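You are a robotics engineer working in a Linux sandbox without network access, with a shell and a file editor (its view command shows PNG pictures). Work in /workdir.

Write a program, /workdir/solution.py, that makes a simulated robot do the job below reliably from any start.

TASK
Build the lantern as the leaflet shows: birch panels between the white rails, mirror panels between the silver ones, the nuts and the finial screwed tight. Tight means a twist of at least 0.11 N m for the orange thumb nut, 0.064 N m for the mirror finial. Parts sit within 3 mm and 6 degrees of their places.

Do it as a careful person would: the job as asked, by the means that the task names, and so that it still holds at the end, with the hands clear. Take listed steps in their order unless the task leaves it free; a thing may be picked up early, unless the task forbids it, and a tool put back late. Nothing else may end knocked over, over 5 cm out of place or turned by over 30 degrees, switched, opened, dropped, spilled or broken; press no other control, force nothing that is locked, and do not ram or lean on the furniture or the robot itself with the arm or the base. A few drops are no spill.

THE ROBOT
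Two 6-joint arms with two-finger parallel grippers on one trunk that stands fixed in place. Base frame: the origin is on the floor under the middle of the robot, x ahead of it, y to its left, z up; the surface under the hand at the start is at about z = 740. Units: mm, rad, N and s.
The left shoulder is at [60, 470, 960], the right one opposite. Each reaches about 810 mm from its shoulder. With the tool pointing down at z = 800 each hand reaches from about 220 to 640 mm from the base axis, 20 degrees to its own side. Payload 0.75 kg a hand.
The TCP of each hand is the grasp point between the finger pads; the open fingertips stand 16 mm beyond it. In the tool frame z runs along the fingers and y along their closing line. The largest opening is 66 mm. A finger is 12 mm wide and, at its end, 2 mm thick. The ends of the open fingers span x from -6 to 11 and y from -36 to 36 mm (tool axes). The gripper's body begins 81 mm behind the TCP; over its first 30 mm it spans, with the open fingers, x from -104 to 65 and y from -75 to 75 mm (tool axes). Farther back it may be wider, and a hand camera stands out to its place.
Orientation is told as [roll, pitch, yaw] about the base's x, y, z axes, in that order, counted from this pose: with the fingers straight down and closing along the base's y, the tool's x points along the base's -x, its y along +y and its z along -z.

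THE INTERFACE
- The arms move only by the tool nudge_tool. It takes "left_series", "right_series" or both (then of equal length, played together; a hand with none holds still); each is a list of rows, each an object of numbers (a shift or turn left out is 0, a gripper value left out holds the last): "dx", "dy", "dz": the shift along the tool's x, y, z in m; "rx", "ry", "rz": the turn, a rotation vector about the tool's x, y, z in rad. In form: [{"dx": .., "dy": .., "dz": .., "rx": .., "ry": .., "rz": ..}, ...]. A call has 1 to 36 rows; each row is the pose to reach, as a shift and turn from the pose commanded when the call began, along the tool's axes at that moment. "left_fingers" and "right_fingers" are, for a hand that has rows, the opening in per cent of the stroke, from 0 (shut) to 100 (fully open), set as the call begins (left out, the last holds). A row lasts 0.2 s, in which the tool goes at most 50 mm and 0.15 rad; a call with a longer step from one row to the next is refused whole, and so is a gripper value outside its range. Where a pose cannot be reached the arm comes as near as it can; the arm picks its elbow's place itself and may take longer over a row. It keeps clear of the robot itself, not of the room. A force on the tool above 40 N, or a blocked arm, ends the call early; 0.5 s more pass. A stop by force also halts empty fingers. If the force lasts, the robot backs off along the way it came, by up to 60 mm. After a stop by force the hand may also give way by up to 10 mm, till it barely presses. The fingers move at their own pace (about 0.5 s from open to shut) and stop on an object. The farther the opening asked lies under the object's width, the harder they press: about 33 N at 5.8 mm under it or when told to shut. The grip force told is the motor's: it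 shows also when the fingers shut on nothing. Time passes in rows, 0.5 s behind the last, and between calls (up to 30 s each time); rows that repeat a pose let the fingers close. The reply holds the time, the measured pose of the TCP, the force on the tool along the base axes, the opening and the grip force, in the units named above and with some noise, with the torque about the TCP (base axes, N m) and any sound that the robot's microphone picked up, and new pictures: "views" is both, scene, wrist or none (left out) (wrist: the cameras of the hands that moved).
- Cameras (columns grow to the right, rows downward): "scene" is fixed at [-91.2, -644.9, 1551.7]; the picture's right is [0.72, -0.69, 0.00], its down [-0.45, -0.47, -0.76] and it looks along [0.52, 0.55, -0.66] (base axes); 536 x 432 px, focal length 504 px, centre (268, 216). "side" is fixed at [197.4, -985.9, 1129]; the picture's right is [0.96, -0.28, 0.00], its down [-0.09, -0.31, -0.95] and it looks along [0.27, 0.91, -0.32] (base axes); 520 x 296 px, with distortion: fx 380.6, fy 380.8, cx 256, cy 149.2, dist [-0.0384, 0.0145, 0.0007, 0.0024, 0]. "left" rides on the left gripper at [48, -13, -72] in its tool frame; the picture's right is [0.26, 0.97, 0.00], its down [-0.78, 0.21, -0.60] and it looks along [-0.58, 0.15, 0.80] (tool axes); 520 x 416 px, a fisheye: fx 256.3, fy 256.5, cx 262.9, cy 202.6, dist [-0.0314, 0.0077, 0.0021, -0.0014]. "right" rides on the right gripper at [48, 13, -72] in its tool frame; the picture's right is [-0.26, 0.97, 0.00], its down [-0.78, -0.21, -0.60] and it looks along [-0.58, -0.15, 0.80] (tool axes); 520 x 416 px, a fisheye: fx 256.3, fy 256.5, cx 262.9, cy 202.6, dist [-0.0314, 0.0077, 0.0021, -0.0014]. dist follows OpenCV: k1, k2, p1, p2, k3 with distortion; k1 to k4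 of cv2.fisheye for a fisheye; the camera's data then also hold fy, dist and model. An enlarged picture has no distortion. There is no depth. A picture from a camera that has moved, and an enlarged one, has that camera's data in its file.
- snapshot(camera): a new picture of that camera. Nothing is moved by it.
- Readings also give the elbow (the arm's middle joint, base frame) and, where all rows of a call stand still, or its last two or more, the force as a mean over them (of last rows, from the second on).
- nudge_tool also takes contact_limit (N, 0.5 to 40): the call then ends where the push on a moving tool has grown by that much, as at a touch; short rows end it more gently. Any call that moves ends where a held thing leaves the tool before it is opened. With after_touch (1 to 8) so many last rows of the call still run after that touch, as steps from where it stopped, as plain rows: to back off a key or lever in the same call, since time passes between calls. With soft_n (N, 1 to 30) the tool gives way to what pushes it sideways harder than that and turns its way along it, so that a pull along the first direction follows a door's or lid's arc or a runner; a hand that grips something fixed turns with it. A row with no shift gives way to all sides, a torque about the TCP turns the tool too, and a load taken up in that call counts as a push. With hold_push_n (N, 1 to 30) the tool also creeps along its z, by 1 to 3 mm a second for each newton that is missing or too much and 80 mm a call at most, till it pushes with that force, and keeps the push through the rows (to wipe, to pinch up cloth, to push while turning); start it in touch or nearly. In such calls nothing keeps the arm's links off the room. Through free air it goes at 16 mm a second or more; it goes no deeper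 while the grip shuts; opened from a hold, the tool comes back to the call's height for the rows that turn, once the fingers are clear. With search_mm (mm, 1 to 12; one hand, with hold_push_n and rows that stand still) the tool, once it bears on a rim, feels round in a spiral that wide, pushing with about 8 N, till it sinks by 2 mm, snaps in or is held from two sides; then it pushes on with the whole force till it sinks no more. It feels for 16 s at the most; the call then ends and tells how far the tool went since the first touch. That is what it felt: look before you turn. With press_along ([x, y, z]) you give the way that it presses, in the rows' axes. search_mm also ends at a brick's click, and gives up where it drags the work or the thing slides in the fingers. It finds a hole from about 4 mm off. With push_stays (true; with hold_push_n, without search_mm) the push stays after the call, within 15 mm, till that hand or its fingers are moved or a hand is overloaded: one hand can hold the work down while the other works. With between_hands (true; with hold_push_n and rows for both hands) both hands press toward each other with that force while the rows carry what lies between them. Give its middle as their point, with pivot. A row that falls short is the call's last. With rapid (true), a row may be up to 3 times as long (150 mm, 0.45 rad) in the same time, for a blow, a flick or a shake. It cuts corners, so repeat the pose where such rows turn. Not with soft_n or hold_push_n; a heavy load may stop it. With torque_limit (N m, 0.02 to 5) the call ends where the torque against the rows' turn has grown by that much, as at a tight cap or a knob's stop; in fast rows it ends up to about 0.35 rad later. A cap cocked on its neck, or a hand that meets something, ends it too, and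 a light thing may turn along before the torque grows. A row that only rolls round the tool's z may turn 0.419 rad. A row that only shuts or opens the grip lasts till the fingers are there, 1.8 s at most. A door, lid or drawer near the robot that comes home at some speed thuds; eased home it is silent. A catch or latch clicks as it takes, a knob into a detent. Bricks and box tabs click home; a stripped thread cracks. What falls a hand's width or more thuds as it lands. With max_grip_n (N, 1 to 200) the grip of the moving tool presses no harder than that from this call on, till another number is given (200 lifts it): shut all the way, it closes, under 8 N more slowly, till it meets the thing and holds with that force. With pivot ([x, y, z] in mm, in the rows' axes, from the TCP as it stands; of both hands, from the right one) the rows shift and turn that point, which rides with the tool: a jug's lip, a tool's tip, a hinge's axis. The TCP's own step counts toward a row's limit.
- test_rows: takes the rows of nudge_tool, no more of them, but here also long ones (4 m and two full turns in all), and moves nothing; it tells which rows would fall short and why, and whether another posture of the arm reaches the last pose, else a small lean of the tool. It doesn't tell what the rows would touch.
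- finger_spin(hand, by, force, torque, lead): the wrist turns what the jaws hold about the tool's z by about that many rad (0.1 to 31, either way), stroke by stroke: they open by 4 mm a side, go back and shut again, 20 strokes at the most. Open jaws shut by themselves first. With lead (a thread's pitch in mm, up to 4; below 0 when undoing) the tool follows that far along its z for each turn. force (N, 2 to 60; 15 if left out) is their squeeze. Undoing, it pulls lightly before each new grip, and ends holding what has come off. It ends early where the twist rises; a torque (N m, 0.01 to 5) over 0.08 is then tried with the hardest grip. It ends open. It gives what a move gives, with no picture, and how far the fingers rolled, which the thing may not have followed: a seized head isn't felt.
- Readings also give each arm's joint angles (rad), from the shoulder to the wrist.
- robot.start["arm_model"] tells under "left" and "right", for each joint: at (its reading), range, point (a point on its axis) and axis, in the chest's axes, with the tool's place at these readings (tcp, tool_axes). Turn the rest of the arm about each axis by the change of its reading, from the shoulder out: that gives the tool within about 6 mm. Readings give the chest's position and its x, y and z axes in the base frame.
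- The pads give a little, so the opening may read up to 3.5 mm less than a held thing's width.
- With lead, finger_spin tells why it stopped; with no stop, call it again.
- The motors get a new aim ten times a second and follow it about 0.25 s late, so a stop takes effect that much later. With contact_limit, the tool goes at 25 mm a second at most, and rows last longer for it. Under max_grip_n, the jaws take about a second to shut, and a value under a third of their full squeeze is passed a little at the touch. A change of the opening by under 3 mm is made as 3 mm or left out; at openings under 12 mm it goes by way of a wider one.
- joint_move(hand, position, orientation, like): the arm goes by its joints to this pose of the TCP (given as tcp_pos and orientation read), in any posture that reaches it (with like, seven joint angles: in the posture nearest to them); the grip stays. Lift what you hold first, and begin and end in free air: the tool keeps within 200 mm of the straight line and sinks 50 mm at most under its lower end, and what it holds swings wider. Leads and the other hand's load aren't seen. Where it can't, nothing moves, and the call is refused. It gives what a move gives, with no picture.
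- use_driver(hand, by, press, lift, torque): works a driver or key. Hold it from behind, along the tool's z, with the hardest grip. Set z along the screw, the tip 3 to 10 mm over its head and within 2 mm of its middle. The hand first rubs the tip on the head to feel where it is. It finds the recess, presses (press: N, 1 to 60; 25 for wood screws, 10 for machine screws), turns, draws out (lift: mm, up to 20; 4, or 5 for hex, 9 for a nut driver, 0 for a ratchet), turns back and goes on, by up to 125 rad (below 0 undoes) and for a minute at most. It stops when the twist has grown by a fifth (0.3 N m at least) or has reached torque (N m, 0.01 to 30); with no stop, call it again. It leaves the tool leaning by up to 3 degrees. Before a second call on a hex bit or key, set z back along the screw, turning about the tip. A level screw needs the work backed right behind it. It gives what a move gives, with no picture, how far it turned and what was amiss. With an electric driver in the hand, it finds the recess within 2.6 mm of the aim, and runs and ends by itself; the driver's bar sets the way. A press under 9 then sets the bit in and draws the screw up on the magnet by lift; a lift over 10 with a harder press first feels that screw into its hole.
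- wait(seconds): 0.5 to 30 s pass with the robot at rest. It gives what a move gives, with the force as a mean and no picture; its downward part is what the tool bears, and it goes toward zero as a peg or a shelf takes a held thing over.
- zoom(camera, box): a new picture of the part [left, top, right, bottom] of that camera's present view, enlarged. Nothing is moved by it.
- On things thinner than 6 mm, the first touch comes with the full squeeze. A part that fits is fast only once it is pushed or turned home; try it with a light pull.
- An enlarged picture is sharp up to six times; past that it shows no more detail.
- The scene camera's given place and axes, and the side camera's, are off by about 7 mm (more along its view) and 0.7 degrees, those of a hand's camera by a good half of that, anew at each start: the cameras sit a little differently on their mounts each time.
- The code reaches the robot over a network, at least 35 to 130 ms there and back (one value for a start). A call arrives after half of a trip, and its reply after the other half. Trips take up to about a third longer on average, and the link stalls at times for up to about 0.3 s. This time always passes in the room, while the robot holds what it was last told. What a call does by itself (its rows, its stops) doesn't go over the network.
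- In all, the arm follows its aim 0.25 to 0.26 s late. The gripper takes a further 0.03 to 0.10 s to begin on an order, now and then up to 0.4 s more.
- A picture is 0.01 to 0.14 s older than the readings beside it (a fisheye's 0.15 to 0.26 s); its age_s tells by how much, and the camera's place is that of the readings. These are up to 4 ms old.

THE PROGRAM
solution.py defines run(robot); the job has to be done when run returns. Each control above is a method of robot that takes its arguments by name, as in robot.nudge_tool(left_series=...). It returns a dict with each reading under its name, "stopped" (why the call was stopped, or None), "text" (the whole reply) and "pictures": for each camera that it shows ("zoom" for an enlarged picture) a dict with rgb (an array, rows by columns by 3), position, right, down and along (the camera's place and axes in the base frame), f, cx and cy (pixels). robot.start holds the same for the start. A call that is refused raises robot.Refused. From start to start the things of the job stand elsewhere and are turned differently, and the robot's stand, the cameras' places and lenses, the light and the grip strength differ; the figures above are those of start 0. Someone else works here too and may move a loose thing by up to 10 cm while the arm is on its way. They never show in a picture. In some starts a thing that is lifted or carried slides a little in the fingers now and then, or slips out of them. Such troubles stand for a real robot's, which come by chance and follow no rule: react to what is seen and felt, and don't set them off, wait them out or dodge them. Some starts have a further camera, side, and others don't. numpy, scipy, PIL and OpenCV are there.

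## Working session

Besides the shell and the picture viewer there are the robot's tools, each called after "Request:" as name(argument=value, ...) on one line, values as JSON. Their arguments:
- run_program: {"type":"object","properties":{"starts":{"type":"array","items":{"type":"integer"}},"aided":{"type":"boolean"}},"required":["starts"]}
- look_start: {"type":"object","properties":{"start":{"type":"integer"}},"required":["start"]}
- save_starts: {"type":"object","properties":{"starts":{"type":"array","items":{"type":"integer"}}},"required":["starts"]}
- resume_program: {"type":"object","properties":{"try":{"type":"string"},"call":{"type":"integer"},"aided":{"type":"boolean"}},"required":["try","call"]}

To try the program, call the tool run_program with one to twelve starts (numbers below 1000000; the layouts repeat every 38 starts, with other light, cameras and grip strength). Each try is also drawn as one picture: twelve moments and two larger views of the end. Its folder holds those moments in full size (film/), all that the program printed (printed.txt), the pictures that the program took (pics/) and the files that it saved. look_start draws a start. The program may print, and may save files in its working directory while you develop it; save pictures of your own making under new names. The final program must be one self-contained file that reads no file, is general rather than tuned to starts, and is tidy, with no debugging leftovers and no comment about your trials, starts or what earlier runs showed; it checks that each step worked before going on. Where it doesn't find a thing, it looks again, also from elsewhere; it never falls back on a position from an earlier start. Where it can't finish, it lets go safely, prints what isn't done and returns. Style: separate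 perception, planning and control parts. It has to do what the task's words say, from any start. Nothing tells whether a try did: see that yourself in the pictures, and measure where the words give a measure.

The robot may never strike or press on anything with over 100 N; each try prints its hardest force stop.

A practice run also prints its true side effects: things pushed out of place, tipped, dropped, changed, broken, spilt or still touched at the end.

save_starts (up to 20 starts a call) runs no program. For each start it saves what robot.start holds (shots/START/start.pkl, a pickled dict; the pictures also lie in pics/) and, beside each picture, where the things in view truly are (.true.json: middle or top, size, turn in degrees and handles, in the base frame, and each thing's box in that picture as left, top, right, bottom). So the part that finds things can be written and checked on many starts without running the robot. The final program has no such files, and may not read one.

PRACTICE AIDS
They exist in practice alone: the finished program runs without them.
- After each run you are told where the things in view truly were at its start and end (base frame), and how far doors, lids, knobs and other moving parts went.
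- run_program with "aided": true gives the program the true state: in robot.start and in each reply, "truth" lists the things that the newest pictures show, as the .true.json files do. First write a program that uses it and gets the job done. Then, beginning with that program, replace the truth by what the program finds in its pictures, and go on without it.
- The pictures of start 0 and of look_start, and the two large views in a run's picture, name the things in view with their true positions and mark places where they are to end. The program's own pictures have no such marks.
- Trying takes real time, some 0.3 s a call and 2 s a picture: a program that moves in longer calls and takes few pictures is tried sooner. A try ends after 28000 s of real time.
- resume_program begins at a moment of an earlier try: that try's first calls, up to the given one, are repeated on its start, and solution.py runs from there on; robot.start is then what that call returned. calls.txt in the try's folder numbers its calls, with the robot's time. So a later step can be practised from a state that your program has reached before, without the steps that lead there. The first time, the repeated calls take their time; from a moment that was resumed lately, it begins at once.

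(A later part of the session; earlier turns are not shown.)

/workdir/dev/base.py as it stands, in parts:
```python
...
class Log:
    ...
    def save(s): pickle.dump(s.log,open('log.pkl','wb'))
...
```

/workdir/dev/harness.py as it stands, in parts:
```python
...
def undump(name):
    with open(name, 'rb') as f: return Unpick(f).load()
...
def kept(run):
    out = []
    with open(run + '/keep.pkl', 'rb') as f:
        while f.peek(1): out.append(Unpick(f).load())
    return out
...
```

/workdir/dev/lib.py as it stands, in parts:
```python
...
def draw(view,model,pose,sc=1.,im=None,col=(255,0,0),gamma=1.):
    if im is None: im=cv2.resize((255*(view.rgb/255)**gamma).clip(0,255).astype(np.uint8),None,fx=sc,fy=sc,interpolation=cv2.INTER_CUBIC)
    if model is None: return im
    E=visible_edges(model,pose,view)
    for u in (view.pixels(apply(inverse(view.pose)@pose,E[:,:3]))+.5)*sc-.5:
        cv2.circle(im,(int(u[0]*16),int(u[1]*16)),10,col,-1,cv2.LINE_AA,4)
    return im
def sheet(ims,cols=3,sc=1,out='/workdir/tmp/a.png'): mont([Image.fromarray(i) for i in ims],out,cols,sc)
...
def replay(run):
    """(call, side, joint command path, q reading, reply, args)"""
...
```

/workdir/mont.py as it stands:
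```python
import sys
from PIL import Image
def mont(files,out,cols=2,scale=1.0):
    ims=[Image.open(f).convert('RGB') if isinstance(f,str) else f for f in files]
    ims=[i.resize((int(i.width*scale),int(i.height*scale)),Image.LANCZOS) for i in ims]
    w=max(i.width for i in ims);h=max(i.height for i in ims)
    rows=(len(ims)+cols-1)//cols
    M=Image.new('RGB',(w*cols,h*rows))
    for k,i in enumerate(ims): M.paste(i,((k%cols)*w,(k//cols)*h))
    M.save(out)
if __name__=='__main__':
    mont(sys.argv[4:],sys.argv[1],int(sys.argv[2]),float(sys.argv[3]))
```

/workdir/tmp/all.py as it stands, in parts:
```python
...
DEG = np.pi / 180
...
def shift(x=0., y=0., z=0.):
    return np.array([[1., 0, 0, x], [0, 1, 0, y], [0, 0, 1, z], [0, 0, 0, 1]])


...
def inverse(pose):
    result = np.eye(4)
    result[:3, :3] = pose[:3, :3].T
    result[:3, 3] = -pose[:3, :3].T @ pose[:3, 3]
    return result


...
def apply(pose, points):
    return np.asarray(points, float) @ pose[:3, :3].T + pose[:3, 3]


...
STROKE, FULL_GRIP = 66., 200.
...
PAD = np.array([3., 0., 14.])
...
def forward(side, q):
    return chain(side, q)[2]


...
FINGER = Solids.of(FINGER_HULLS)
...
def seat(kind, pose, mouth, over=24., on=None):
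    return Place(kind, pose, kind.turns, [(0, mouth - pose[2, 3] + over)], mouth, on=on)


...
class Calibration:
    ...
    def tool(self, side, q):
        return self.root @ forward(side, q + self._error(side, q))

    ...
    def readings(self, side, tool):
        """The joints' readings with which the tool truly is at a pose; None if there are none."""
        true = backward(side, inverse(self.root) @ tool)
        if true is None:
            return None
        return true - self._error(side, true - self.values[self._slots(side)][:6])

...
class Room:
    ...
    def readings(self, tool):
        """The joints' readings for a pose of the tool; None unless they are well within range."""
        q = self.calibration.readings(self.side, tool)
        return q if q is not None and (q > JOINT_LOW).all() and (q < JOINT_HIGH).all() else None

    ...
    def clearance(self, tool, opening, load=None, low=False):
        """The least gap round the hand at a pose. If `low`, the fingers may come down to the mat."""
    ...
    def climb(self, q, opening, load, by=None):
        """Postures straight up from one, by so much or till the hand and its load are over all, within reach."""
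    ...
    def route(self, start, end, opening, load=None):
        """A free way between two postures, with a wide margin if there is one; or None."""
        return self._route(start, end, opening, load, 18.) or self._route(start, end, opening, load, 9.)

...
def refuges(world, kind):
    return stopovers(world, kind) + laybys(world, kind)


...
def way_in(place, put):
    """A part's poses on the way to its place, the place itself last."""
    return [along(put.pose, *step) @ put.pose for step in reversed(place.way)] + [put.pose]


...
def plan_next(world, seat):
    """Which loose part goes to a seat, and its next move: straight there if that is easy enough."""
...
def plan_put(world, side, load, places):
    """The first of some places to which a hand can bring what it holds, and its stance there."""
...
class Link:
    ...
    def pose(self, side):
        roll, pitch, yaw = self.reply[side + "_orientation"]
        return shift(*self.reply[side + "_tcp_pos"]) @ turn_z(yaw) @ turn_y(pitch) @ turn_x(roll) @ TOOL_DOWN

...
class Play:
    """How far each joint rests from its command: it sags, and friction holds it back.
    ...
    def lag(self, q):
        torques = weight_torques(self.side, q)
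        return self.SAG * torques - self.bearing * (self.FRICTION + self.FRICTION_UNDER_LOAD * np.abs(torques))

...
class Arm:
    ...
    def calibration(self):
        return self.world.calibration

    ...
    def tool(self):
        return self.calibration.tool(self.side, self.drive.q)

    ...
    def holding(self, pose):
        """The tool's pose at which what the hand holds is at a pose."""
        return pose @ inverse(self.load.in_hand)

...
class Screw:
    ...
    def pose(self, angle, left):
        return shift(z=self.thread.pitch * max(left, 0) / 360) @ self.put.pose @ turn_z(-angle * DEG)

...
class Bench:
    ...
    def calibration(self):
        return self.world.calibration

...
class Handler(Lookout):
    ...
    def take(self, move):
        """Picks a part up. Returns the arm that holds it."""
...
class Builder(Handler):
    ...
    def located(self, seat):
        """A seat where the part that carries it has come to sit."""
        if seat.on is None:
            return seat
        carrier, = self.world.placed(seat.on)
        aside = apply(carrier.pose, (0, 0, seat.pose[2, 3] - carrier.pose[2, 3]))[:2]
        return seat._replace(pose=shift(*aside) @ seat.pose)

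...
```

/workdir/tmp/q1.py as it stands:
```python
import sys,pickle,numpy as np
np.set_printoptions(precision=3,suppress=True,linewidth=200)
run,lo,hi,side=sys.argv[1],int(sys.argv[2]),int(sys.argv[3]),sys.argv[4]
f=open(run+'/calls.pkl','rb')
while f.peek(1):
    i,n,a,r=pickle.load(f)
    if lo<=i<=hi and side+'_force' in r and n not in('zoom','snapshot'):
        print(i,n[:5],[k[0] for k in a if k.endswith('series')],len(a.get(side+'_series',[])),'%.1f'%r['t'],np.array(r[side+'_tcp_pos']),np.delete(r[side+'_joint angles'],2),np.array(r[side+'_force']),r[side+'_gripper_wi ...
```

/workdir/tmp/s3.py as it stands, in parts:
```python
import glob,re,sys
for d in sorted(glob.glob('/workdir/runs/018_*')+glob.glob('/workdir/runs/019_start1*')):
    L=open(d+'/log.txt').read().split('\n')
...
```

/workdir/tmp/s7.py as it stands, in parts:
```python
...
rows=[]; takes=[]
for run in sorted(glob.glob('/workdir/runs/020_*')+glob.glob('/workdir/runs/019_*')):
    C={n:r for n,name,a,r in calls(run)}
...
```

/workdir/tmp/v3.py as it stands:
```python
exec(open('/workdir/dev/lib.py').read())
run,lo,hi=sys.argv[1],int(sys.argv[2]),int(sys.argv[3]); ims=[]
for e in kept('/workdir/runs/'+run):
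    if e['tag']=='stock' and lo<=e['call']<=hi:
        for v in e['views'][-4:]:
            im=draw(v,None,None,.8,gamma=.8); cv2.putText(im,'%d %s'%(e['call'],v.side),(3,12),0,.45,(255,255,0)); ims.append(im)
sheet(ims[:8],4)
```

View /workdir/tmp/b.png

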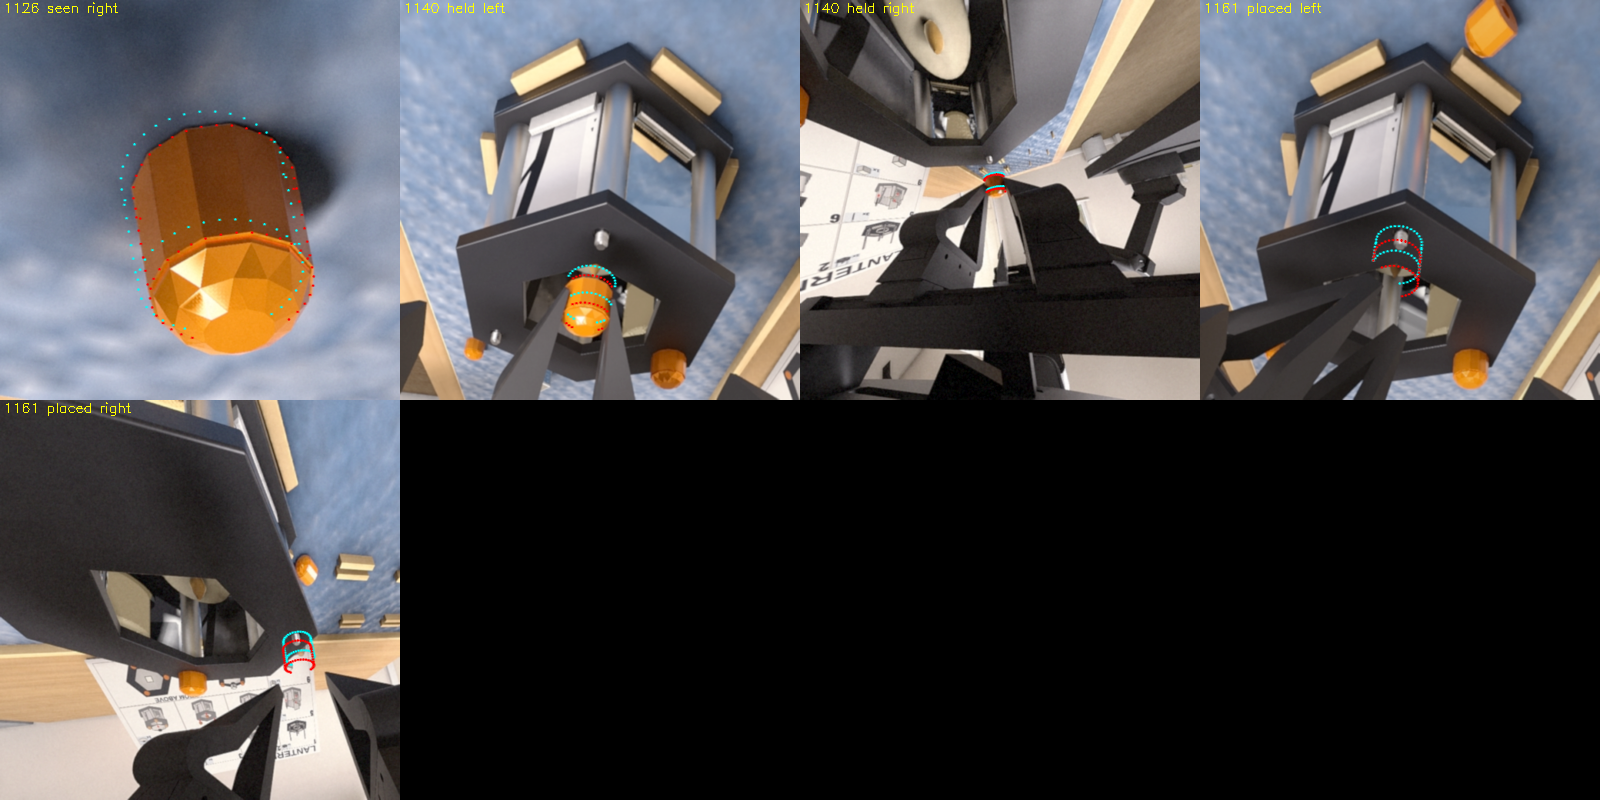

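View /workdir/tmp/a.png

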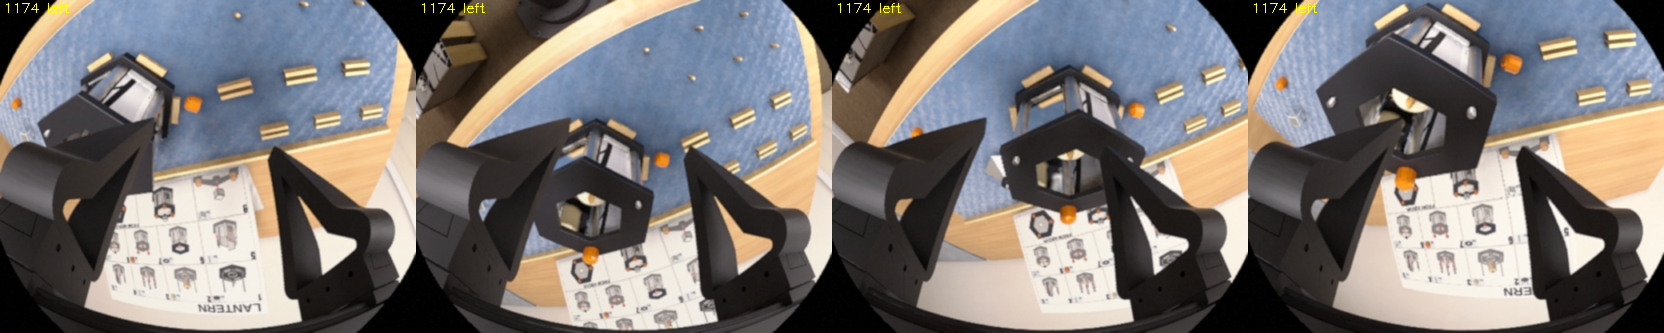

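```bash
cd /workdir; awk '$1>=727 && $1<=790' runs/020_start383/log.txt | grep -E "found|cand|seen|grip|PLAN" | cut -c1-170 | head -24; awk '$1>=709 && $1<=745' runs/020_start769/log.txt | grep -E "found|cand|seen|grip|PLAN" | cut -c1-170 | head -16;  awk '$1>=530 && $1<=575' runs/020_start383/log.txt | grep -E "found|cand|seen|grip|PLAN|TROUBLE" | cut -c1-170;  cat > tmp/v4.py <<'E'
exec(open('/workdir/dev/lib.py').read())
ims=[]
for spec in sys.argv[1:]:
  run,tags,lo,hi=spec.split(':'); 
  for e in kept('/workdir/runs/'+run):
    if e['tag'] in tags.split(',') and int(lo)<=e['call']<=int(hi):
        for v in e['views']:
            sc=300/v.rgb.shape[1]
            im=draw(v,e['kind'],e['guess'],sc,col=(0,255,255),gamma=.7); im=draw(v,e['kind'],e['pose'],sc,im=im)
            cv2.putText(im,'%s %d %s %s'%(run[9:],e['call'],e['tag'],v.side),(3,12),0,.45,(255,255,0)); ims.append(im)
sheet(ims[:15],5)
E
OMP_NUM_THREADS=1 python3 tmp/v4.py 020_start383:seen:540:580 020_start383:seen:730:805 020_start769:seen:712:755 020_start115:seen:690:730
```

```text
 741 1187.2 cand nut 1.53 0.39 0.85 0.75 182 [-352.   28.    3.] 9.32 True
 741 1187.2 found nut 0.23 [-350.99   26.77   -6.62] 0.99 1 21.34
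 741 1187.2 found nut 0.23 [-351.81   28.95    0.  ] 1.00 0 -6.85
 741 1187.2 PLAN nut right 3.53 35.00 True [-56.4   32.56 119.1 ] 100.00
 744 1204.3 seen nut 0.85 0.77 68 [-0.07 -1.04 -1.99 -4.04 -3.05  5.85]
 751 1212.2 gripped 20.40 [ 0.08  0.5   0.33 -0.09 -1.08  0.17] 33.30
 767 1232.5 cand nut 1.26 0.53 0.64 0.48 202 [-215.  -10.   12.] 23.20 False
 767 1232.5 cand nut 1.12 0.30 0.65 0.48 179 [-265. -101.   33.] 35.28 True
 767 1232.5 cand nut 1.07 0.22 0.77 0.65 115 [-131.  -87.   43.] 45.47 True
 767 1232.5 cand nut 0.74 0.20 0.45 0.35 177 [-86. -12.  15.] 33.69 True
 767 1232.5 cand nut 0.82 0.19 0.56 0.43 165 [-85.   9.   9.] 22.39 True
 767 1232.5 cand nut 0.78 0.17 0.56 0.43 184 [-268.  -89.   27.] 48.47 True
 767 1232.5 found nut 0.24 [-213.96  -11.44    0.  ] 1.00 1 61.88
 767 1232.5 PLAN nut left 1.45 10.00 True [-56.4   32.56 119.1 ] 300.00
 770 1248.2 seen nut 0.31 0.24 67 [-1.82 -3.21 -0.16  0.02  0.02 -0.8 ]
 783 1265.9 cand nut 1.30 0.53 0.71 0.47 202 [-215.  -10.   16.] 0.00 False
 783 1265.9 cand nut 1.12 0.34 0.56 0.47 159 [-264. -104.   30.] 25.08 True
 783 1265.9 cand nut 1.07 0.29 0.70 0.61 57 [-127.  -89.   40.] 0.00 True
 783 1265.9 cand nut 0.94 0.21 0.60 0.54 186 [-53.  59.  14.] 72.24 True
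 783 1265.9 cand nut 0.81 0.21 0.46 0.42 204 [-78. -13.  17.] 0.00 True
 783 1265.9 cand nut 0.76 0.19 0.49 0.35 203 [-83. -30. 108.] 90.00 True
 783 1265.9 cand nut 0.97 0.19 0.68 0.58 193 [-80.  10.  11.] 55.61 True
 783 1265.9 found nut 0.34 [-215.73   -9.4     0.  ] 1.00 1 64.46
 783 1265.9 found nut 0.00 [-215.49   -9.57    5.27] 1.00 0 -5.27
 723 1284.2 cand nut 1.55 0.51 0.63 0.52 204 [-187. -119.   10.] nan True
 723 1284.2 cand nut 0.90 0.20 0.63 0.50 177 [-66. -10.  31.] 45.64 True
 723 1284.2 found nut 0.28 [-186.86 -118.37    0.  ] 1.00 1 18.18
 723 1284.2 found nut 0.25 [-186.83 -118.55    0.  ] 1.00 0 -0.18
 723 1284.2 PLAN nut right 2.72 30.00 True [ -0.   -65.13 119.1 ] 140.00
 725 1301.0 seen nut 0.38 0.25 68 [-2.71  0.15  0.25  0.04  0.01  5.1 ]
 737 1318.3 cand nut 1.53 0.49 0.67 0.54 202 [-187. -118.   10.] 0.00 True
 737 1318.3 cand nut 1.56 0.49 0.70 0.57 202 [-187. -118.   10.] 0.00 True
 737 1318.3 cand nut 1.44 0.38 0.80 0.72 120 [-267.  -29.   25.] 8.06 True
 737 1318.3 found nut 0.34 [-187.15 -118.27    0.  ] 1.00 1 18.58
 737 1318.3 found nut 0.26 [-187.1  -118.37    0.  ] 1.00 0 -0.17
 737 1318.3 found nut 0.23 [-187.1  -118.29    0.  ] 1.00 0 -0.06
 737 1318.3 found nut 0.14 [-265.79  -28.09   14.73] 0.99 0 -5.16
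 737 1318.3 PLAN nut right 2.72 30.00 True [ -0.   -65.13 119.1 ] 140.00
 739 1334.8 seen nut 0.43 0.25 68 [-2.89  0.62  0.27  0.03 -0.01  3.39]
 547  773.1 PLAN nut left 1.78 20.00 True [ -0.   -65.13 119.1 ] 190.00
 550  780.5 seen nut 0.85 0.83 67 [-3.19  0.53 -1.54  0.05  0.06  6.3 ]
 555  786.8 gripped 0.00 [ 0.66  0.04  1.38 -0.02  0.62 -0.19] 26.00
 556  787.8 TROUBLE the fingers missed the nut
 569  806.1 cand nut 1.71 0.48 0.82 0.77 205 [-213.  -90.   10.] 0.00 True
 569  806.1 found nut 0.49 [-213.75  -89.3     0.  ] 1.00 1 27.91
 569  806.1 found nut 0.41 [-213.46  -89.59    0.  ] 1.00 0 -0.42
 569  806.1 PLAN nut left 2.16 30.00 True [ -0.   -65.13 119.1 ] 180.00
 572  820.3 seen nut 0.85 0.79 67 [-3.85 -0.99 -0.99  0.05  0.    6.43]
```

View /workdir/tmp/a.png

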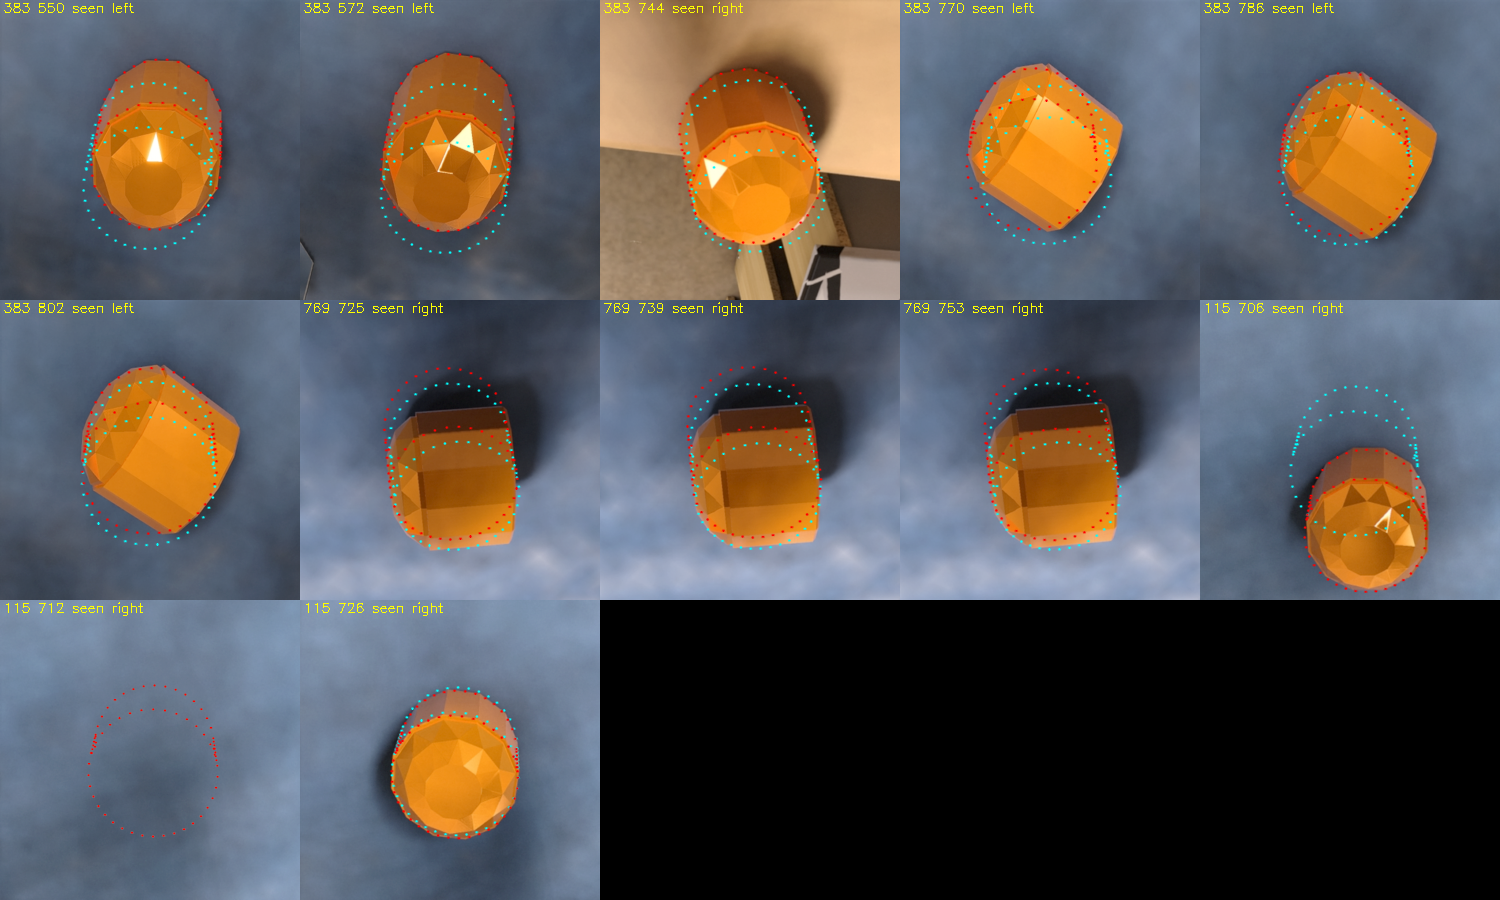

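```bash
cd /workdir; cat tmp/s4.py; cat > tmp/p7.py <<'E'
exec(open('/workdir/dev/lib.py').read())
def load(p):
    b=undump('/workdir/runs/'+p); return b
b=load('020_start129/cp0086.pkl')
m=plan_next(b.world,b.todo[0]); g=m.take.grasp
print(m.cost,apply(g.tool,PAD),np.arccos(-g.tool[2,2])/DEG,apply(g.tool,FINGER.points)[:,2].min(),apply(inverse(b.calibration.root),m.thing.pose[:3,3]))
print(PAD,FINGER.points)
E
OMP_NUM_THREADS=1 python3 tmp/p7.py; python3 tmp/q1.py runs/020_start129 94 99 left; grep -E "PLAN|gripped|TROUBLE" runs/019_start115/log.txt | head -5; grep -E "PLAN|gripped|TROUBLE|held" runs/019_start129/log.txt | head -8 | cut -c1-150;  OMP_NUM_THREADS=1 python3 tmp/s4.py | tail -30
```

```text
import glob,re,sys,numpy as np
for d in sorted(glob.glob('/workdir/runs/018_*')+glob.glob('/workdir/runs/019_start*')):
    L=open(d+'/log.txt').read().split('\n'); out=[]; first=False
    for l in L:
        if ' gripped ' in l: first=True
        if 'left the tool' in l: out.append('OUT')
        m=re.search(r' held (\w+).*?\[(.*?)\] \[(.*?)\]',l)
        if m:
            v=np.array(m.group(2).split(),float); r=np.array(m.group(3).split(),float)
            big=np.linalg.norm(v)>4.5 or np.abs(r[:2]).max()>4
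            if first or big: out.append(('' if first else '+')+m.group(1)[0]+('(%.0f,%.0f|%.0f)'%(np.hypot(*v[:2]),v[2],np.abs(r[:2]).max()) if big else ''))
            first=False
    print(d[-12:],' '.join(out))
0.9225895196284556 [ 0.  0. 45.] 19.999999999999993 39.061282489835065 [363.32 -49.14 749.93]
[ 3.  0. 14.] [[ -2.    0.   18.5]
 [ -2.    2.   18.5]
 [  8.    0.   18.5]
 [  8.    2.   18.5]
 [-23.5   5.5 -43. ]
 [-23.5  28.  -43. ]
 [ 20.5   5.5 -43. ]
 [ 20.5  28.  -43. ]
 [-24.    2.  -81. ]
 [-24.    2.  -41. ]
 [-24.   28.  -81. ]
 [-24.   28.  -41. ]
 [ 20.    2.  -81. ]
 [ 20.    2.  -41. ]
 [ 20.   28.  -81. ]
 [ 20.   28.  -41. ]
 [ 30.    2.  -64. ]
 [ 30.    2.  -52. ]
 [ 30.   28.  -64. ]
 [ 30.   28.  -52. ]]
94 nudge ['l'] 3 155.4 [350.3 -63.5 813.1] [ 1.066  0.829  1.148  0.023  0.805 -0.218] [-4.8  7.4  1.2] 62.0
95 nudge ['l'] 1 156.9 [350.4 -63.6 813.2] [ 1.068  0.829  1.148  0.019  0.805 -0.216] [-3.4  7.8  1.9] 42.6
96 nudge ['l'] 8 159.1 [352.8 -62.9 862.7] [ 1.065  0.754  1.119  0.014  0.895 -0.208] [ 1.4 -1.9 -5.2] 42.6
97 nudge ['l'] 10 160.8 [367.6 -55.5 957.6] [ 1.03   0.698  0.895  0.037  1.189 -0.272] [  6.7 -13.5   1.2] 0.0
98 nudge ['r'] 0 161.6 [365.  -56.7 957.2] [ 1.035  0.698  0.897  0.035  1.187 -0.272] [  7.8 -12.2   1.3] 0.0
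99 nudge ['r'] 0 162.4 [365.  -56.6 957.4] [ 1.035  0.698  0.897  0.035  1.187 -0.272] [  7.7 -12.9   2.1] 0.0
  63   99.3 PLAN candle right 3.50 30.00 True [ 0.   0.  15.8] 0.00
  65  120.5 TROUBLE the candle isn't where it was
  77  132.6 PLAN candle left 2.00 20.00 False [ -8.09 151.85   0.  ] 0.00
  87  152.3 gripped 42.10 [ 0.67 -0.31  0.42 -0.02  0.67  0.29] 32.80
  89  158.4 TROUBLE the candle slipped out of the fingers
  63   96.6 PLAN candle right 1.12 10.00 False [-95.95 101.21   0.  ] 0.00
  71  123.6 gripped 42.50 [ 0.1  -0.46  0.09 -0.05  0.68 -0.14] 21.70
  77  133.5 held candle 0.75 132 [0.31 0.06 0.28] [-0.13 -0.58 -0.01] [0.38 0.44 0.48]
  86  143.4 PLAN candle left 0.92 20.00 True [ 0.   0.  15.8] 0.00
  94  157.7 gripped 42.60 [-1.86 -0.38 -0.73  0.14  0.33  0.06] 21.90
 100  166.9 held candle 0.81 129 [ 0.88  1.67 -0.91] [-0.17 -1.02  0.01] [0.14 0.12 0.17]
 114  180.9 PLAN post left 1.98 40.00 True [ -0.   -65.13  15.8 ] 0.00
 122  195.9 gripped 14.80 [ 1.    0.52 -0.23 -0.05 -0.42  0.02] 21.80
018_start117 c p p p p p +p(15,4|11) p b b b(2,-12|1) m +m(3,-4|2) m
018_start119 c
018_start127 c p p p p p p b b b m m m m f n n n r f
018_start132 c p p(4,-1|3) p p(3,-7|1) p p b b(6,0|1) b b b b b m m m m f n n n r f
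018_start382 c p p p p p p
018_start384 c c p p p p p
018_start386 
018_start390 c p p p p p
/018_start47 c p p p +p(6,0|5) p p p +p(6,0|4) b b b(3,-13|3) m m(2,-12|2) m m(0,-11|1) OUT f n n n r f
/018_start52 c p p p p(1,-5|2) p p b b b b +b(1,-5|1) b
019_start115 OUT
019_start117 c p p p p p p b b b b m m m f n(0,-5|5) n n r f f(1,0|5)
019_start119 c c p p p p p p b b b m m m m f n n n n r f f
019_start120 c p p p p p p b b b m m m m f n n n r f
019_start121 c p p p p p p b b b m m m f n n n n r f f
019_start122 c p p p p p p b b b b
019_start125 c p p p p p p b b b m m(4,2|2) m m f n n n n r f f(1,-5|1)
019_start128 c p p p p p p b b b b b b b b m m m m m m f n n n r f
019_start129 c c p p p p(2,-12|0) p(0,-8|1) p b b b m(0,-6|0) m m m +m(3,-3|2) m
019_start392 c n f n f
/019_start47 n f c n n f c n
/019_start52 n f c n n f c n
```

```bash
cd /workdir; cat > tmp/p8.py <<'E'
exec(open('/workdir/dev/lib.py').read())
def explain(arm,q,opening):
    room=arm.room(); cal=arm.calibration
    for name,qq in(('start',arm.drive.goal),('end',q)):
        path=room.climb(qq,opening,arm.load)
        print(name,qq,'tool',cal.tool(arm.side,qq)[:3,3],[round(float(room.clearance(cal.tool(arm.side,p),opening,arm.load)),1) for p in path])
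    t=time.time(); print('route',room.route(arm.drive.goal,q,opening,arm.load) is not None,time.time()-t)
b=undump('/workdir/runs/020_start132/cp0414.pkl'); arm=b.arms['left']; seat=b.todo[0]
place,put=plan_put(b.world,'left',arm.load,[seat]+refuges(b.world,seat.kind)); print(place is seat,put.cost)
explain(arm,arm.readings(arm.holding(way_in(place,put)[0])),arm.drive.opening)
b=undump('/workdir/runs/020_start132/cp1174.pkl'); m=plan_next(b.world,b.located(b.todo[0])); arm=b.arms[m.take.side]
print(m.thing.pose[:3,3],m.take.cost,np.arccos(-m.take.tool[2,2])/DEG)
explain(arm,arm.readings(shift(z=50)@m.take.tool),STROKE)
E
OMP_NUM_THREADS=1 python3 tmp/p8.py;  grep -vE " (aim|found|cand|anchor) " runs/020_start119/log.txt | awk '($1>=565 && $1<=610)' | cut -c1-200; grep -vE " (aim|anchor) " runs/020_start128/log.txt | awk '($1>=60 && $1<=90)' | cut -c1-160
```

```text
 567  785.1 gripped 20.30 [ 0.2  -0.44 -0.85  0.81 -0.37  0.14] 24.30
 569  789.7 travel left 3 4.91 True
 570  796.7 travel right 10 15.39 True
 570  796.7 watch [np.float64(1.5), np.float64(1.3), np.float64(1.3), np.float64(1.2), np.float64(1.1), np.float64(1.1), np.float64(0.9)] -inf
 571  799.9 travel left 3 7.63 True
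 574  800.8 held nut 0.77 70 [ 2.54  0.5  -1.07] [ 0.09 -4.12  0.  ] [0.4  0.28 0.14]
 584  811.8 PECK nut (0, 0) [-0.94  0.17  1.63] [1.49 0.73 0.23]
 587  813.7 held nut 0.90 77 [ 2.66  0.72 -2.81] [-0.81 -3.66  0.03] [0.36 0.21 0.12]
 587  813.7 TROUBLE a pose is out of reach
 591  818.1 CHECKPOINT nut cpu 63.84 wall 2937.80
 592  819.8 travel right 1 15.41 True
 592  819.8 watch [np.float64(2.3), np.float64(2.2), np.float64(2.0), np.float64(2.0), np.float64(1.9), np.float64(1.7), np.float64(1.5), np.float64(1.4)] 2.45
 595  820.9 held nut 0.86 73 [-0.36 -0.83 -0.43] [-0.63  2.07 -0.07] [0.35 0.27 0.14]
 600  826.9 PECK nut (0, 0) [-0.19  0.59 -1.67] [0.35 1.31 0.8 ]
 602  830.1 PULL 1.52
 603  832.3 back [-0.91  0.45  0.94]
 604  834.9 stroke 40 2050 20.30 0.15 [0.17 0.77 0.77]
 605  837.3 back [0.68 0.51 1.86]
 606  839.9 stroke 40 2010 20.30 0.18 [1.08 0.04 1.72]
 607  841.9 back [ 0.37 -0.5   1.88]
 608  844.5 stroke 40 1970 19.70 0.16 [0.88 0.09 1.82]
 609  846.6 back [1.31 1.96 3.36]
 610  849.2 stroke 40 1930 19.40 0.11 [ 1.05 -0.19  3.52]
  60   98.7 travel right 3 1.32 True
  62  100.9 travel right 3 14.79 True
  63  100.9 found post 0.59 [132.48 151.2    0.  ] 1.00 6 114.75
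  63  100.9 found post 0.59 [202.03 191.32   0.  ] 1.00 5 64.51
  63  100.9 found post 0.58 [206.26 263.4    0.  ] 1.00 4 56.77
  63  100.9 found roof 0.56 [-100.77 -165.29    0.  ] 1.00 1 72.09
  63  100.9 found candle 0.54 [-204.24  -48.2     0.  ] 1.00 1 89.17
  63  100.9 found nut 0.52 [-375.46  -67.32    0.  ] 1.00 3 96.93
  63  100.9 found post 0.51 [ 67.5  183.71   0.  ] 1.00 3 55.91
  63  100.9 found nut 0.49 [-270.95  -11.88    0.  ] 1.00 2 43.06
  63  100.9 found post 0.47 [271.07 231.57   0.  ] 1.00 2 55.95
  63  100.9 found post 0.46 [137.2  223.63   0.  ] 1.00 1 56.20
  63  100.9 found nut 0.44 [-327.37  -44.37    0.  ] 1.00 1 31.90
  63  100.9 found mirror panel 0.42 [308.32  45.52   0.  ] 1.00 3 167.80
  63  100.9 found mirror panel 0.41 [386.1  90.3   0. ] 1.00 2 43.89
  63  100.9 found frame 0.41 [-318.83 -209.38    0.  ] 1.00 1 67.24
  63  100.9 found birch panel 0.38 [309.81 143.35   0.  ] 1.00 3 78.66
  63  100.9 found birch panel 0.37 [153.3   54.02   0.  ] 1.00 2 59.74
  63  100.9 found mirror panel 0.36 [230.4    0.93   0.  ] 1.00 1 43.92
  63  100.9 found birch panel 0.33 [231.25  98.76   0.  ] 1.00 1 44.07
  63  100.9 found finial 0.16 [-272.14  -65.29    0.  ] 1.00 1 26.23
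  63  100.9 missing {}
  63  100.9 CHECKPOINT candle cpu 20.16 wall 316.50
  63  100.9 PLAN candle right 1.08 10.00 True [ 0.   0.  15.8] 0.00
  64  118.3 travel right 7 3.48 True
  65  118.3 seen candle 0.01 0.00 85 [ 1.26 -0.65  0.08  0.    0.   -0.  ]
  65  118.3 TROUBLE the candle isn't where it was
  70  125.4 travel right 3 10.39 True
  72  127.5 travel right 3 10.34 True
  74  129.6 travel right 3 12.26 True
  76  131.6 travel right 3 4.68 True
  77  131.6 cand candle 1.92 0.53 0.95 0.87 256 [-216. -115.   37.] 0.00 True
  77  131.6 cand candle 0.86 0.22 0.55 0.37 209 [-62. -16.  37.] 90.00 True
  77  131.6 cand candle 0.83 0.22 0.48 0.40 231 [-75. -10.  53.] 90.00 True
  77  131.6 cand candle 0.74 0.21 0.45 0.30 160 [-63.  91.  26.] 86.78 True
  77  131.6 found candle 0.68 [-215.86 -115.46    0.  ] 1.00 1 20.45
  77  131.6 found candle 0.62 [-215.93 -115.28    0.  ] 1.00 0 -14.83
  77  131.6 missing {}
  77  131.6 CHECKPOINT candle cpu 28.52 wall 408.29
  77  131.6 PLAN candle right 1.09 10.00 True [ 0.   0.  15.8] 0.00
  78  141.6 travel right 7 8.73 True
  79  141.6 seen candle 0.93 0.86 85 [ 0.29 -0.06 -0.85 -0.04 -0.2   5.99]
  84  148.7 gripped 42.50 [-1.01  0.24 -1.35 -0.07  1.03  0.19] 33.00
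  86  154.3 travel right 15 6.92 True
  86  154.3 watch [np.float64(2.2), np.float64(2.0), np.float64(1.5), np.float64(1.5), np.float64(1.4), np.float64(1.4), np.float64(1.2), np.float64(1.1)] -inf
  87  157.9 travel left 6 10.11 True
  90  158.9 held candle 0.72 145 [-0.22  0.03 -1.38] [-0.11 -0.8  -0.01] [0.1  0.16 0.15]Traceback (most recent call last):
  File "/workdir/tmp/p8.py", line 9, in <module>
    place,put=plan_put(b.world,'left',arm.load,[seat]+refuges(b.world,seat.kind)); print(place is seat,put.cost)
                                                      ~~~~~~~^^^^^^^^^^^^^^^^^^^
  File "/workdir/tmp/all.py", line 1681, in refuges
    return stopovers(world, kind) + laybys(world, kind)
           ~~~~~~~~~^^^^^^^^^^^^^
  File "/workdir/tmp/all.py", line 1666, in stopovers
    places += [seat(kind, holder.pose, HOLDER_TOP)._replace(cost=4.) for holder in world.loose(HOLDER)]
               ~~~~^^^^^^^^^^^^^^^^^^^^^^^^^^^^^^^
TypeError: 'Place' object is not callable
```

```bash
cd /workdir; sed -i 's/; seat=b.todo\[0\]/; st=b.todo[0]/; s/\[seat\]+refuges(b.world,seat.kind)); print(place is seat/[st]+refuges(b.world,st.kind)); print(place is st/' tmp/p8.py; OMP_NUM_THREADS=1 python3 tmp/p8.py; sed -n 1,47p src/b_robot.py; sed -n 80,111p src/b_robot.py
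```

```text
True 11.222496005773904
start [ 0.53  1.13  0.45  0.96  1.03 -1.29] tool [ 31.97 -37.1  178.94] [0.5]
end [ 0.54  0.99  0.56  0.95  1.03 -1.26] tool [ 25.06 -24.63 230.24] [9.0, 22.1]
route False 0.7046289443969727
[102.66  22.06   0.  ] 0.47771746687865124 29.99999999999999
start [ 0.73  0.82  0.78 -0.01  1.22  0.06] tool [ 50.39  48.67 172.79] [29.6]
end [ 0.52  0.96  0.9   0.46  0.95 -0.99] tool [105.78  25.16  72.02] [9.4, 7.8, 5.0, 2.2, 0.9, 11.8, 24.8, 30.0]
route False 2.2016704082489014


# ======================================================================
# Models: the robot
# ======================================================================

SIDES = ("left", "right")
SIGN = {"left": -1., "right": 1.}
SHOULDER = {side: np.array([60., -470 * SIGN[side], 960]) for side in SIDES}
ELBOW_OFFSET, LINK, HAND = 59.55, 300., 199.8
JOINT_LOW = np.array([-2.9, -1.7, 0.4, -2.9, 0.25, -2.9])
JOINT_HIGH = np.array([2.9, 1.23, 2.8, 2.9, 2.1, 2.9])
LEVERS = np.array([650., 650, 500, 230, 230, 110])
TOOL_DOWN = np.diag([-1., 1., -1., 1.])
STROKE, FULL_GRIP = 66., 200.
FINGERTIP = 18.5
PAD = np.array([3., 0., 14.])


def lean(azimuth, tilt, roll=0.):
    """The tool's orientation with the fingers tilted from straight down toward an azimuth."""
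    return turn_z(azimuth) @ turn_y(-tilt) @ TOOL_DOWN @ turn_z(roll)


def chain(side, q):
    """The joints' axes, a point on each, and the pose of the tool."""
    sign = SIGN[side]
    steps = (turn_z(sign * q[0]), turn_y(q[1]), shift(ELBOW_OFFSET, 0, LINK) @ turn_y(q[2]),
             shift(z=LINK) @ turn_z(sign * q[3]), turn_y(q[4]), turn_z(sign * q[5]))
    pose, axes, points = shift(*SHOULDER[side]), [], []
    for step, column in zip(steps, (2, 1, 1, 2, 1, 2)):
        pose = pose @ step
        axes.append(pose[:3, column] * (sign if column == 2 else 1))
        points.append(pose[:3, 3])
    return np.array(axes), np.array(points), pose @ shift(z=HAND)


def forward(side, q):
    return chain(side, q)[2]


def jacobian(side, q):
    """The tool's twist, in its own axes, for a turn of each joint."""
    axes, points, tool = chain(side, q)
    return np.r_[(np.cross(axes, tool[:3, 3] - points) @ tool[:3, :3]).T, (axes @ tool[:3, :3]).T]


    mount[:3, :3] = [[-.2549 * sign, -.776, -.5771], [.967, -.2038 * sign, -.153 * sign], [0, -.597, .8022]]
    u, _, v = np.linalg.svd(mount[:3, :3])
    mount[:3, :3] = u @ v
    return mount


FINGER_HULLS = [np.vstack([box((-2, 8), (0, 2), (FINGERTIP,)), box((-23.5, 20.5), (5.5, 28), (-43,))]),
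                np.vstack([box((-24, 20), (2, 28), (-81, -41)), box((30,), (2, 28), (-64, -52))])]
PALM_HULLS = {side: [box((-35, 30), (-75, 75), (-110, -81)),
                     box((30, 66), (13 * SIGN[side] - 13, 13 * SIGN[side] + 13), (-102, -76)),
                     box((-112, -30), (-25, 25), (-147, -98)),
                     box((-35, 35), (-45, 45), (-235, -110))] for side in SIDES}
FINGER = Solids.of(FINGER_HULLS)
PALM = {side: Solids.of(PALM_HULLS[side]) for side in SIDES}
FINGER_SKIN = np.vstack([surface(hull, 10.) for hull in FINGER_HULLS])
PALM_SKIN = {side: np.vstack([surface(hull, 14.) for hull in PALM_HULLS[side]]) for side in SIDES}
# The front of the robot's body, with the room that the robot keeps round it.
BODY_SKIN = surface(box((100, 178), (-420, 420), (770, 836)), 16.)


def fingers(opening):
    one = FINGER.at(shift(y=opening / 2))
    return Solids.join([one, one.at(np.diag([1., -1, 1, 1]))])


def hand_solids(side, opening):
    return Solids.join([fingers(opening), PALM[side]])


def hand_skin(side, opening):
    one = FINGER_SKIN + [0, opening / 2, 0]
    return np.vstack([one, one * [1, -1, 1], PALM_SKIN[side]])
```

```bash
cd /workdir; awk '$1>=352 && $1<=380' runs/020_start769/log.txt | grep -E "found|cand|seen|PLAN|TROUBLE" | cut -c1-170 | head; awk '$1>=829 && $1<=860' runs/020_start383/log.txt | grep -E "found|cand|seen|PLAN|TROUBLE" | cut -c1-170 | head -14;  OMP_NUM_THREADS=1 python3 tmp/v3.py 020_start769 352 372; cp tmp/a.png tmp/b.png; OMP_NUM_THREADS=1 python3 tmp/v3.py 020_start383 829 846; python3 -c "
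from PIL import Image
a=Image.open('tmp/b.png');b=Image.open('tmp/a.png');c=Image.new('RGB',(a.width,a.height+333));c.paste(a,(0,0));c.paste(b.crop((0,0,b.width,333)),(0,a.height));c.save('tmp/a.png')"
```

```text
 354  501.9 TROUBLE the birch panel slipped out of the fingers
 366  514.3 cand birch panel 1.15 0.43 0.68 0.58 331 [344. 159.   6.] 91.21 False
 366  514.3 cand birch panel 1.02 0.34 0.42 0.31 330 [379. 159.   2.] 90.00 True
 366  514.3 cand birch panel 0.87 0.31 0.34 0.24 318 [257.  46.   2.] 90.00 True
 366  514.3 cand birch panel 0.71 0.28 0.20 0.16 293 [344.  86.  17.] 90.00 True
 366  514.3 cand birch panel 0.73 0.28 0.24 0.16 303 [340.  81.  18.] 71.36 True
 366  514.3 cand birch panel 0.70 0.26 0.25 0.17 296 [339.  95.  33.] 76.18 True
 366  514.3 cand birch panel 0.76 0.25 0.38 0.36 87 [371.  74.  20.] 91.72 True
 366  514.3 found mirror panel 0.01 [285.13  18.64   0.  ] 1.00 0 8.30
 374  536.8 cand birch panel 1.55 0.43 0.75 0.69 345 [345. 160.   3.] 92.02 True
 829 1363.5 TROUBLE the roof slipped out of the fingers
```

View /workdir/tmp/a.png

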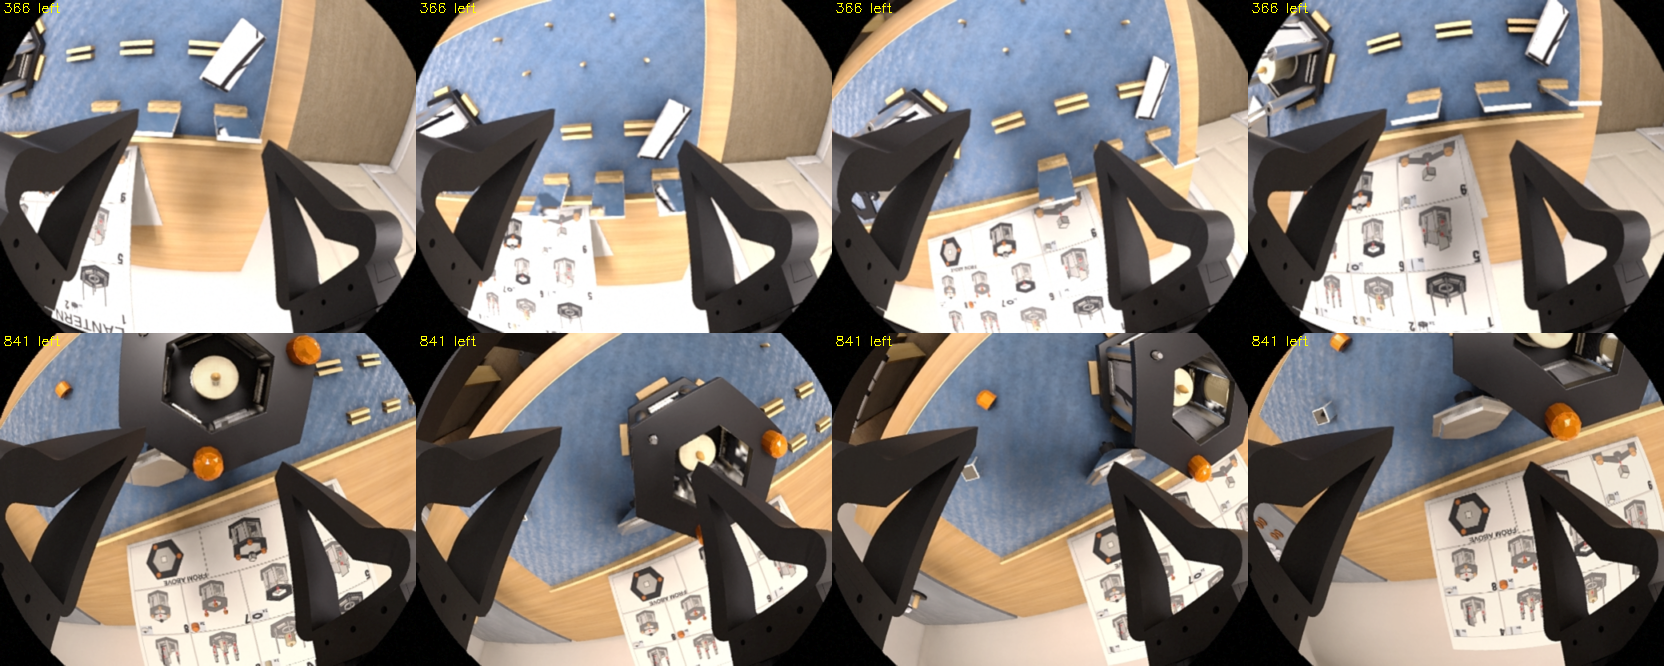

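```bash
cd /workdir; cat > tmp/s9.py <<'E'
exec(open('/workdir/dev/lib.py').read())
import re
out=[]
for run in sorted(glob.glob('/workdir/runs/020_*')+glob.glob('/workdir/runs/019_start1*')):
    L=open(run+'/log.txt').read().split('\n'); R={n:(s,Q,q,r) for n,s,Q,q,r,a in replay(run)}; ups=[]; kind=None; last=None
    for l in L:
        w=l.split()
        if len(w)<3: continue
        if w[2]=='PLAN': kind=w[3]
        if w[2]=='PULL' and int(w[0]) in R:
            n=int(w[0]); s,Q,q,r=R[n]; P=Play(s)
            lagz=lambda Q,q:(forward(s,Q[-1]+P.lag(q))[2,3]-forward(s,q)[2,3])
            free=[lagz(R[k][1],R[k][2]) for k in range(n-14,n-2) if k in R and k-1 in R and R[k][0]==s==R[k-1][0] and forward(s,R[k][2])[2,3]-forward(s,R[k-1][2])[2,3]>2.5]
            print(run[-8:],n,kind,'rise',w[3],'lag %.1f'%lagz(Q,q),'free up',np.round(free,1),'push %.1f'%lagz(*R[n-1][1:3]))
E
OMP_NUM_THREADS=1 python3 tmp/s9.py
```

```text
start117 606 nut rise 0.13 lag 13.0 free up [12.5 -8.  12.5] push -0.2
start117 690 nut rise 0.23 lag 10.6 free up [0.1] push 0.4
start117 757 nut rise 0.87 lag 14.5 free up [ 4.1 13.5] push -13.7
start117 893 finial rise 3.76 lag 8.3 free up [] push -1.5
start119 572 nut rise 1.19 lag 16.2 free up [ 7.5 -8. ] push -17.8
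start119 702 nut rise 0.12 lag 14.3 free up [ 7.2 -9.7] push 2.3
start119 777 nut rise 0.45 lag 14.3 free up [32.2] push -15.2
start119 912 finial rise 0.44 lag 14.4 free up [ -3.7   0.6 -11.7 -13.2] push -15.2
start120 603 nut rise 0.44 lag 14.3 free up [4.2 8.2] push 1.5
start120 678 nut rise 0.35 lag 15.9 free up [ 1.2 -2.9] push -14.7
start120 769 nut rise 0.09 lag 13.7 free up [ 1.2  1.8  9.3 -3.6] push 3.7
start120 867 finial rise 3.77 lag 10.9 free up [ 4.7 -4.6] push -16.1
start121 502 nut rise -0.28 lag 14.4 free up [ 0.6 13.1 -7.5] push 2.1
start121 593 nut rise 0.20 lag 11.8 free up [10.8 -5.9 -1.5] push 1.1
start121 657 nut rise 0.83 lag 14.1 free up [4.5] push 3.5
start121 780 finial rise 4.30 lag 8.9 free up [ 1.  -0.3 -4.2 -6.6] push -1.8
start121 795 finial rise 4.56 lag 8.6 free up [-5.6] push -0.0
start125 524 nut rise 0.30 lag 14.7 free up [12.2 10.7] push -13.2
start125 619 nut rise 0.20 lag 13.0 free up [ 1.6 10.7 -8.2 -1.4] push 2.3
start125 686 nut rise 0.27 lag 14.8 free up [6.] push -13.4
start125 830 finial rise 4.72 lag 8.7 free up [1.4] push -13.9
start128 703 nut rise -0.07 lag 14.8 free up [ 5.6 -6.9] push -5.8
start128 775 nut rise 0.04 lag 14.9 free up [3.3 1.6] push -13.7
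start128 858 nut rise 0.07 lag 12.8 free up [2.4 7.2] push 1.9
start128 945 finial rise 0.70 lag 13.2 free up [ 6.4 -6.9] push -15.9
start115 749 nut rise 0.02 lag 14.4 free up [6.5] push 2.4
start115 812 nut rise 0.10 lag 14.3 free up [5.2] push 2.8
start115 880 nut rise -0.01 lag 11.9 free up [ 3.5 -4.5] push 2.3
start115 973 finial rise 0.32 lag 13.4 free up [] push -1.0
start119 602 nut rise 1.52 lag 15.7 free up [ -9.8   4.3  -4.2   8.8 -10.7] push -15.1
start119 770 nut rise 0.14 lag 14.3 free up [12.3 -8.1 12.4] push 2.0
start119 861 nut rise 0.47 lag 14.4 free up [22.  -3.7] push -16.1
start119 983 finial rise 1.49 lag 13.3 free up [11.5 -9.1] push -15.5
start122 555 nut rise 0.38 lag 13.6 free up [0.4] push 2.3
start122 635 nut rise 0.14 lag 14.3 free up [5.7] push 3.1
start122 705 nut rise 0.07 lag 11.8 free up [-1.7] push 0.3
start122 798 finial rise 0.50 lag 13.2 free up [12.6] push -15.2
start128 827 nut rise -0.03 lag 14.6 free up [ 6.5 -6.5] push -7.6
start128 904 nut rise 0.02 lag 15.1 free up [-2.5] push -14.2
start128 981 nut rise 0.08 lag 12.7 free up [ 5.3 -4.1] push 2.1
start128 1074 finial rise 2.48 lag 11.5 free up [ 6.4 -8.1  0.1] push -15.9
start132 1045 nut rise -0.10 lag 16.7 free up [22.7  2.6 10.8] push -15.4
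start132 1152 nut rise 0.38 lag 16.9 free up [14.6 16.2] push -16.0
start383 589 nut rise 0.25 lag 12.6 free up [ 2.1  7.9 -7.8] push 1.1
start383 672 nut rise 0.25 lag 10.5 free up [1.4] push -0.3
start769 834 nut rise 0.49 lag 15.3 free up [-5.9] push -14.8
```

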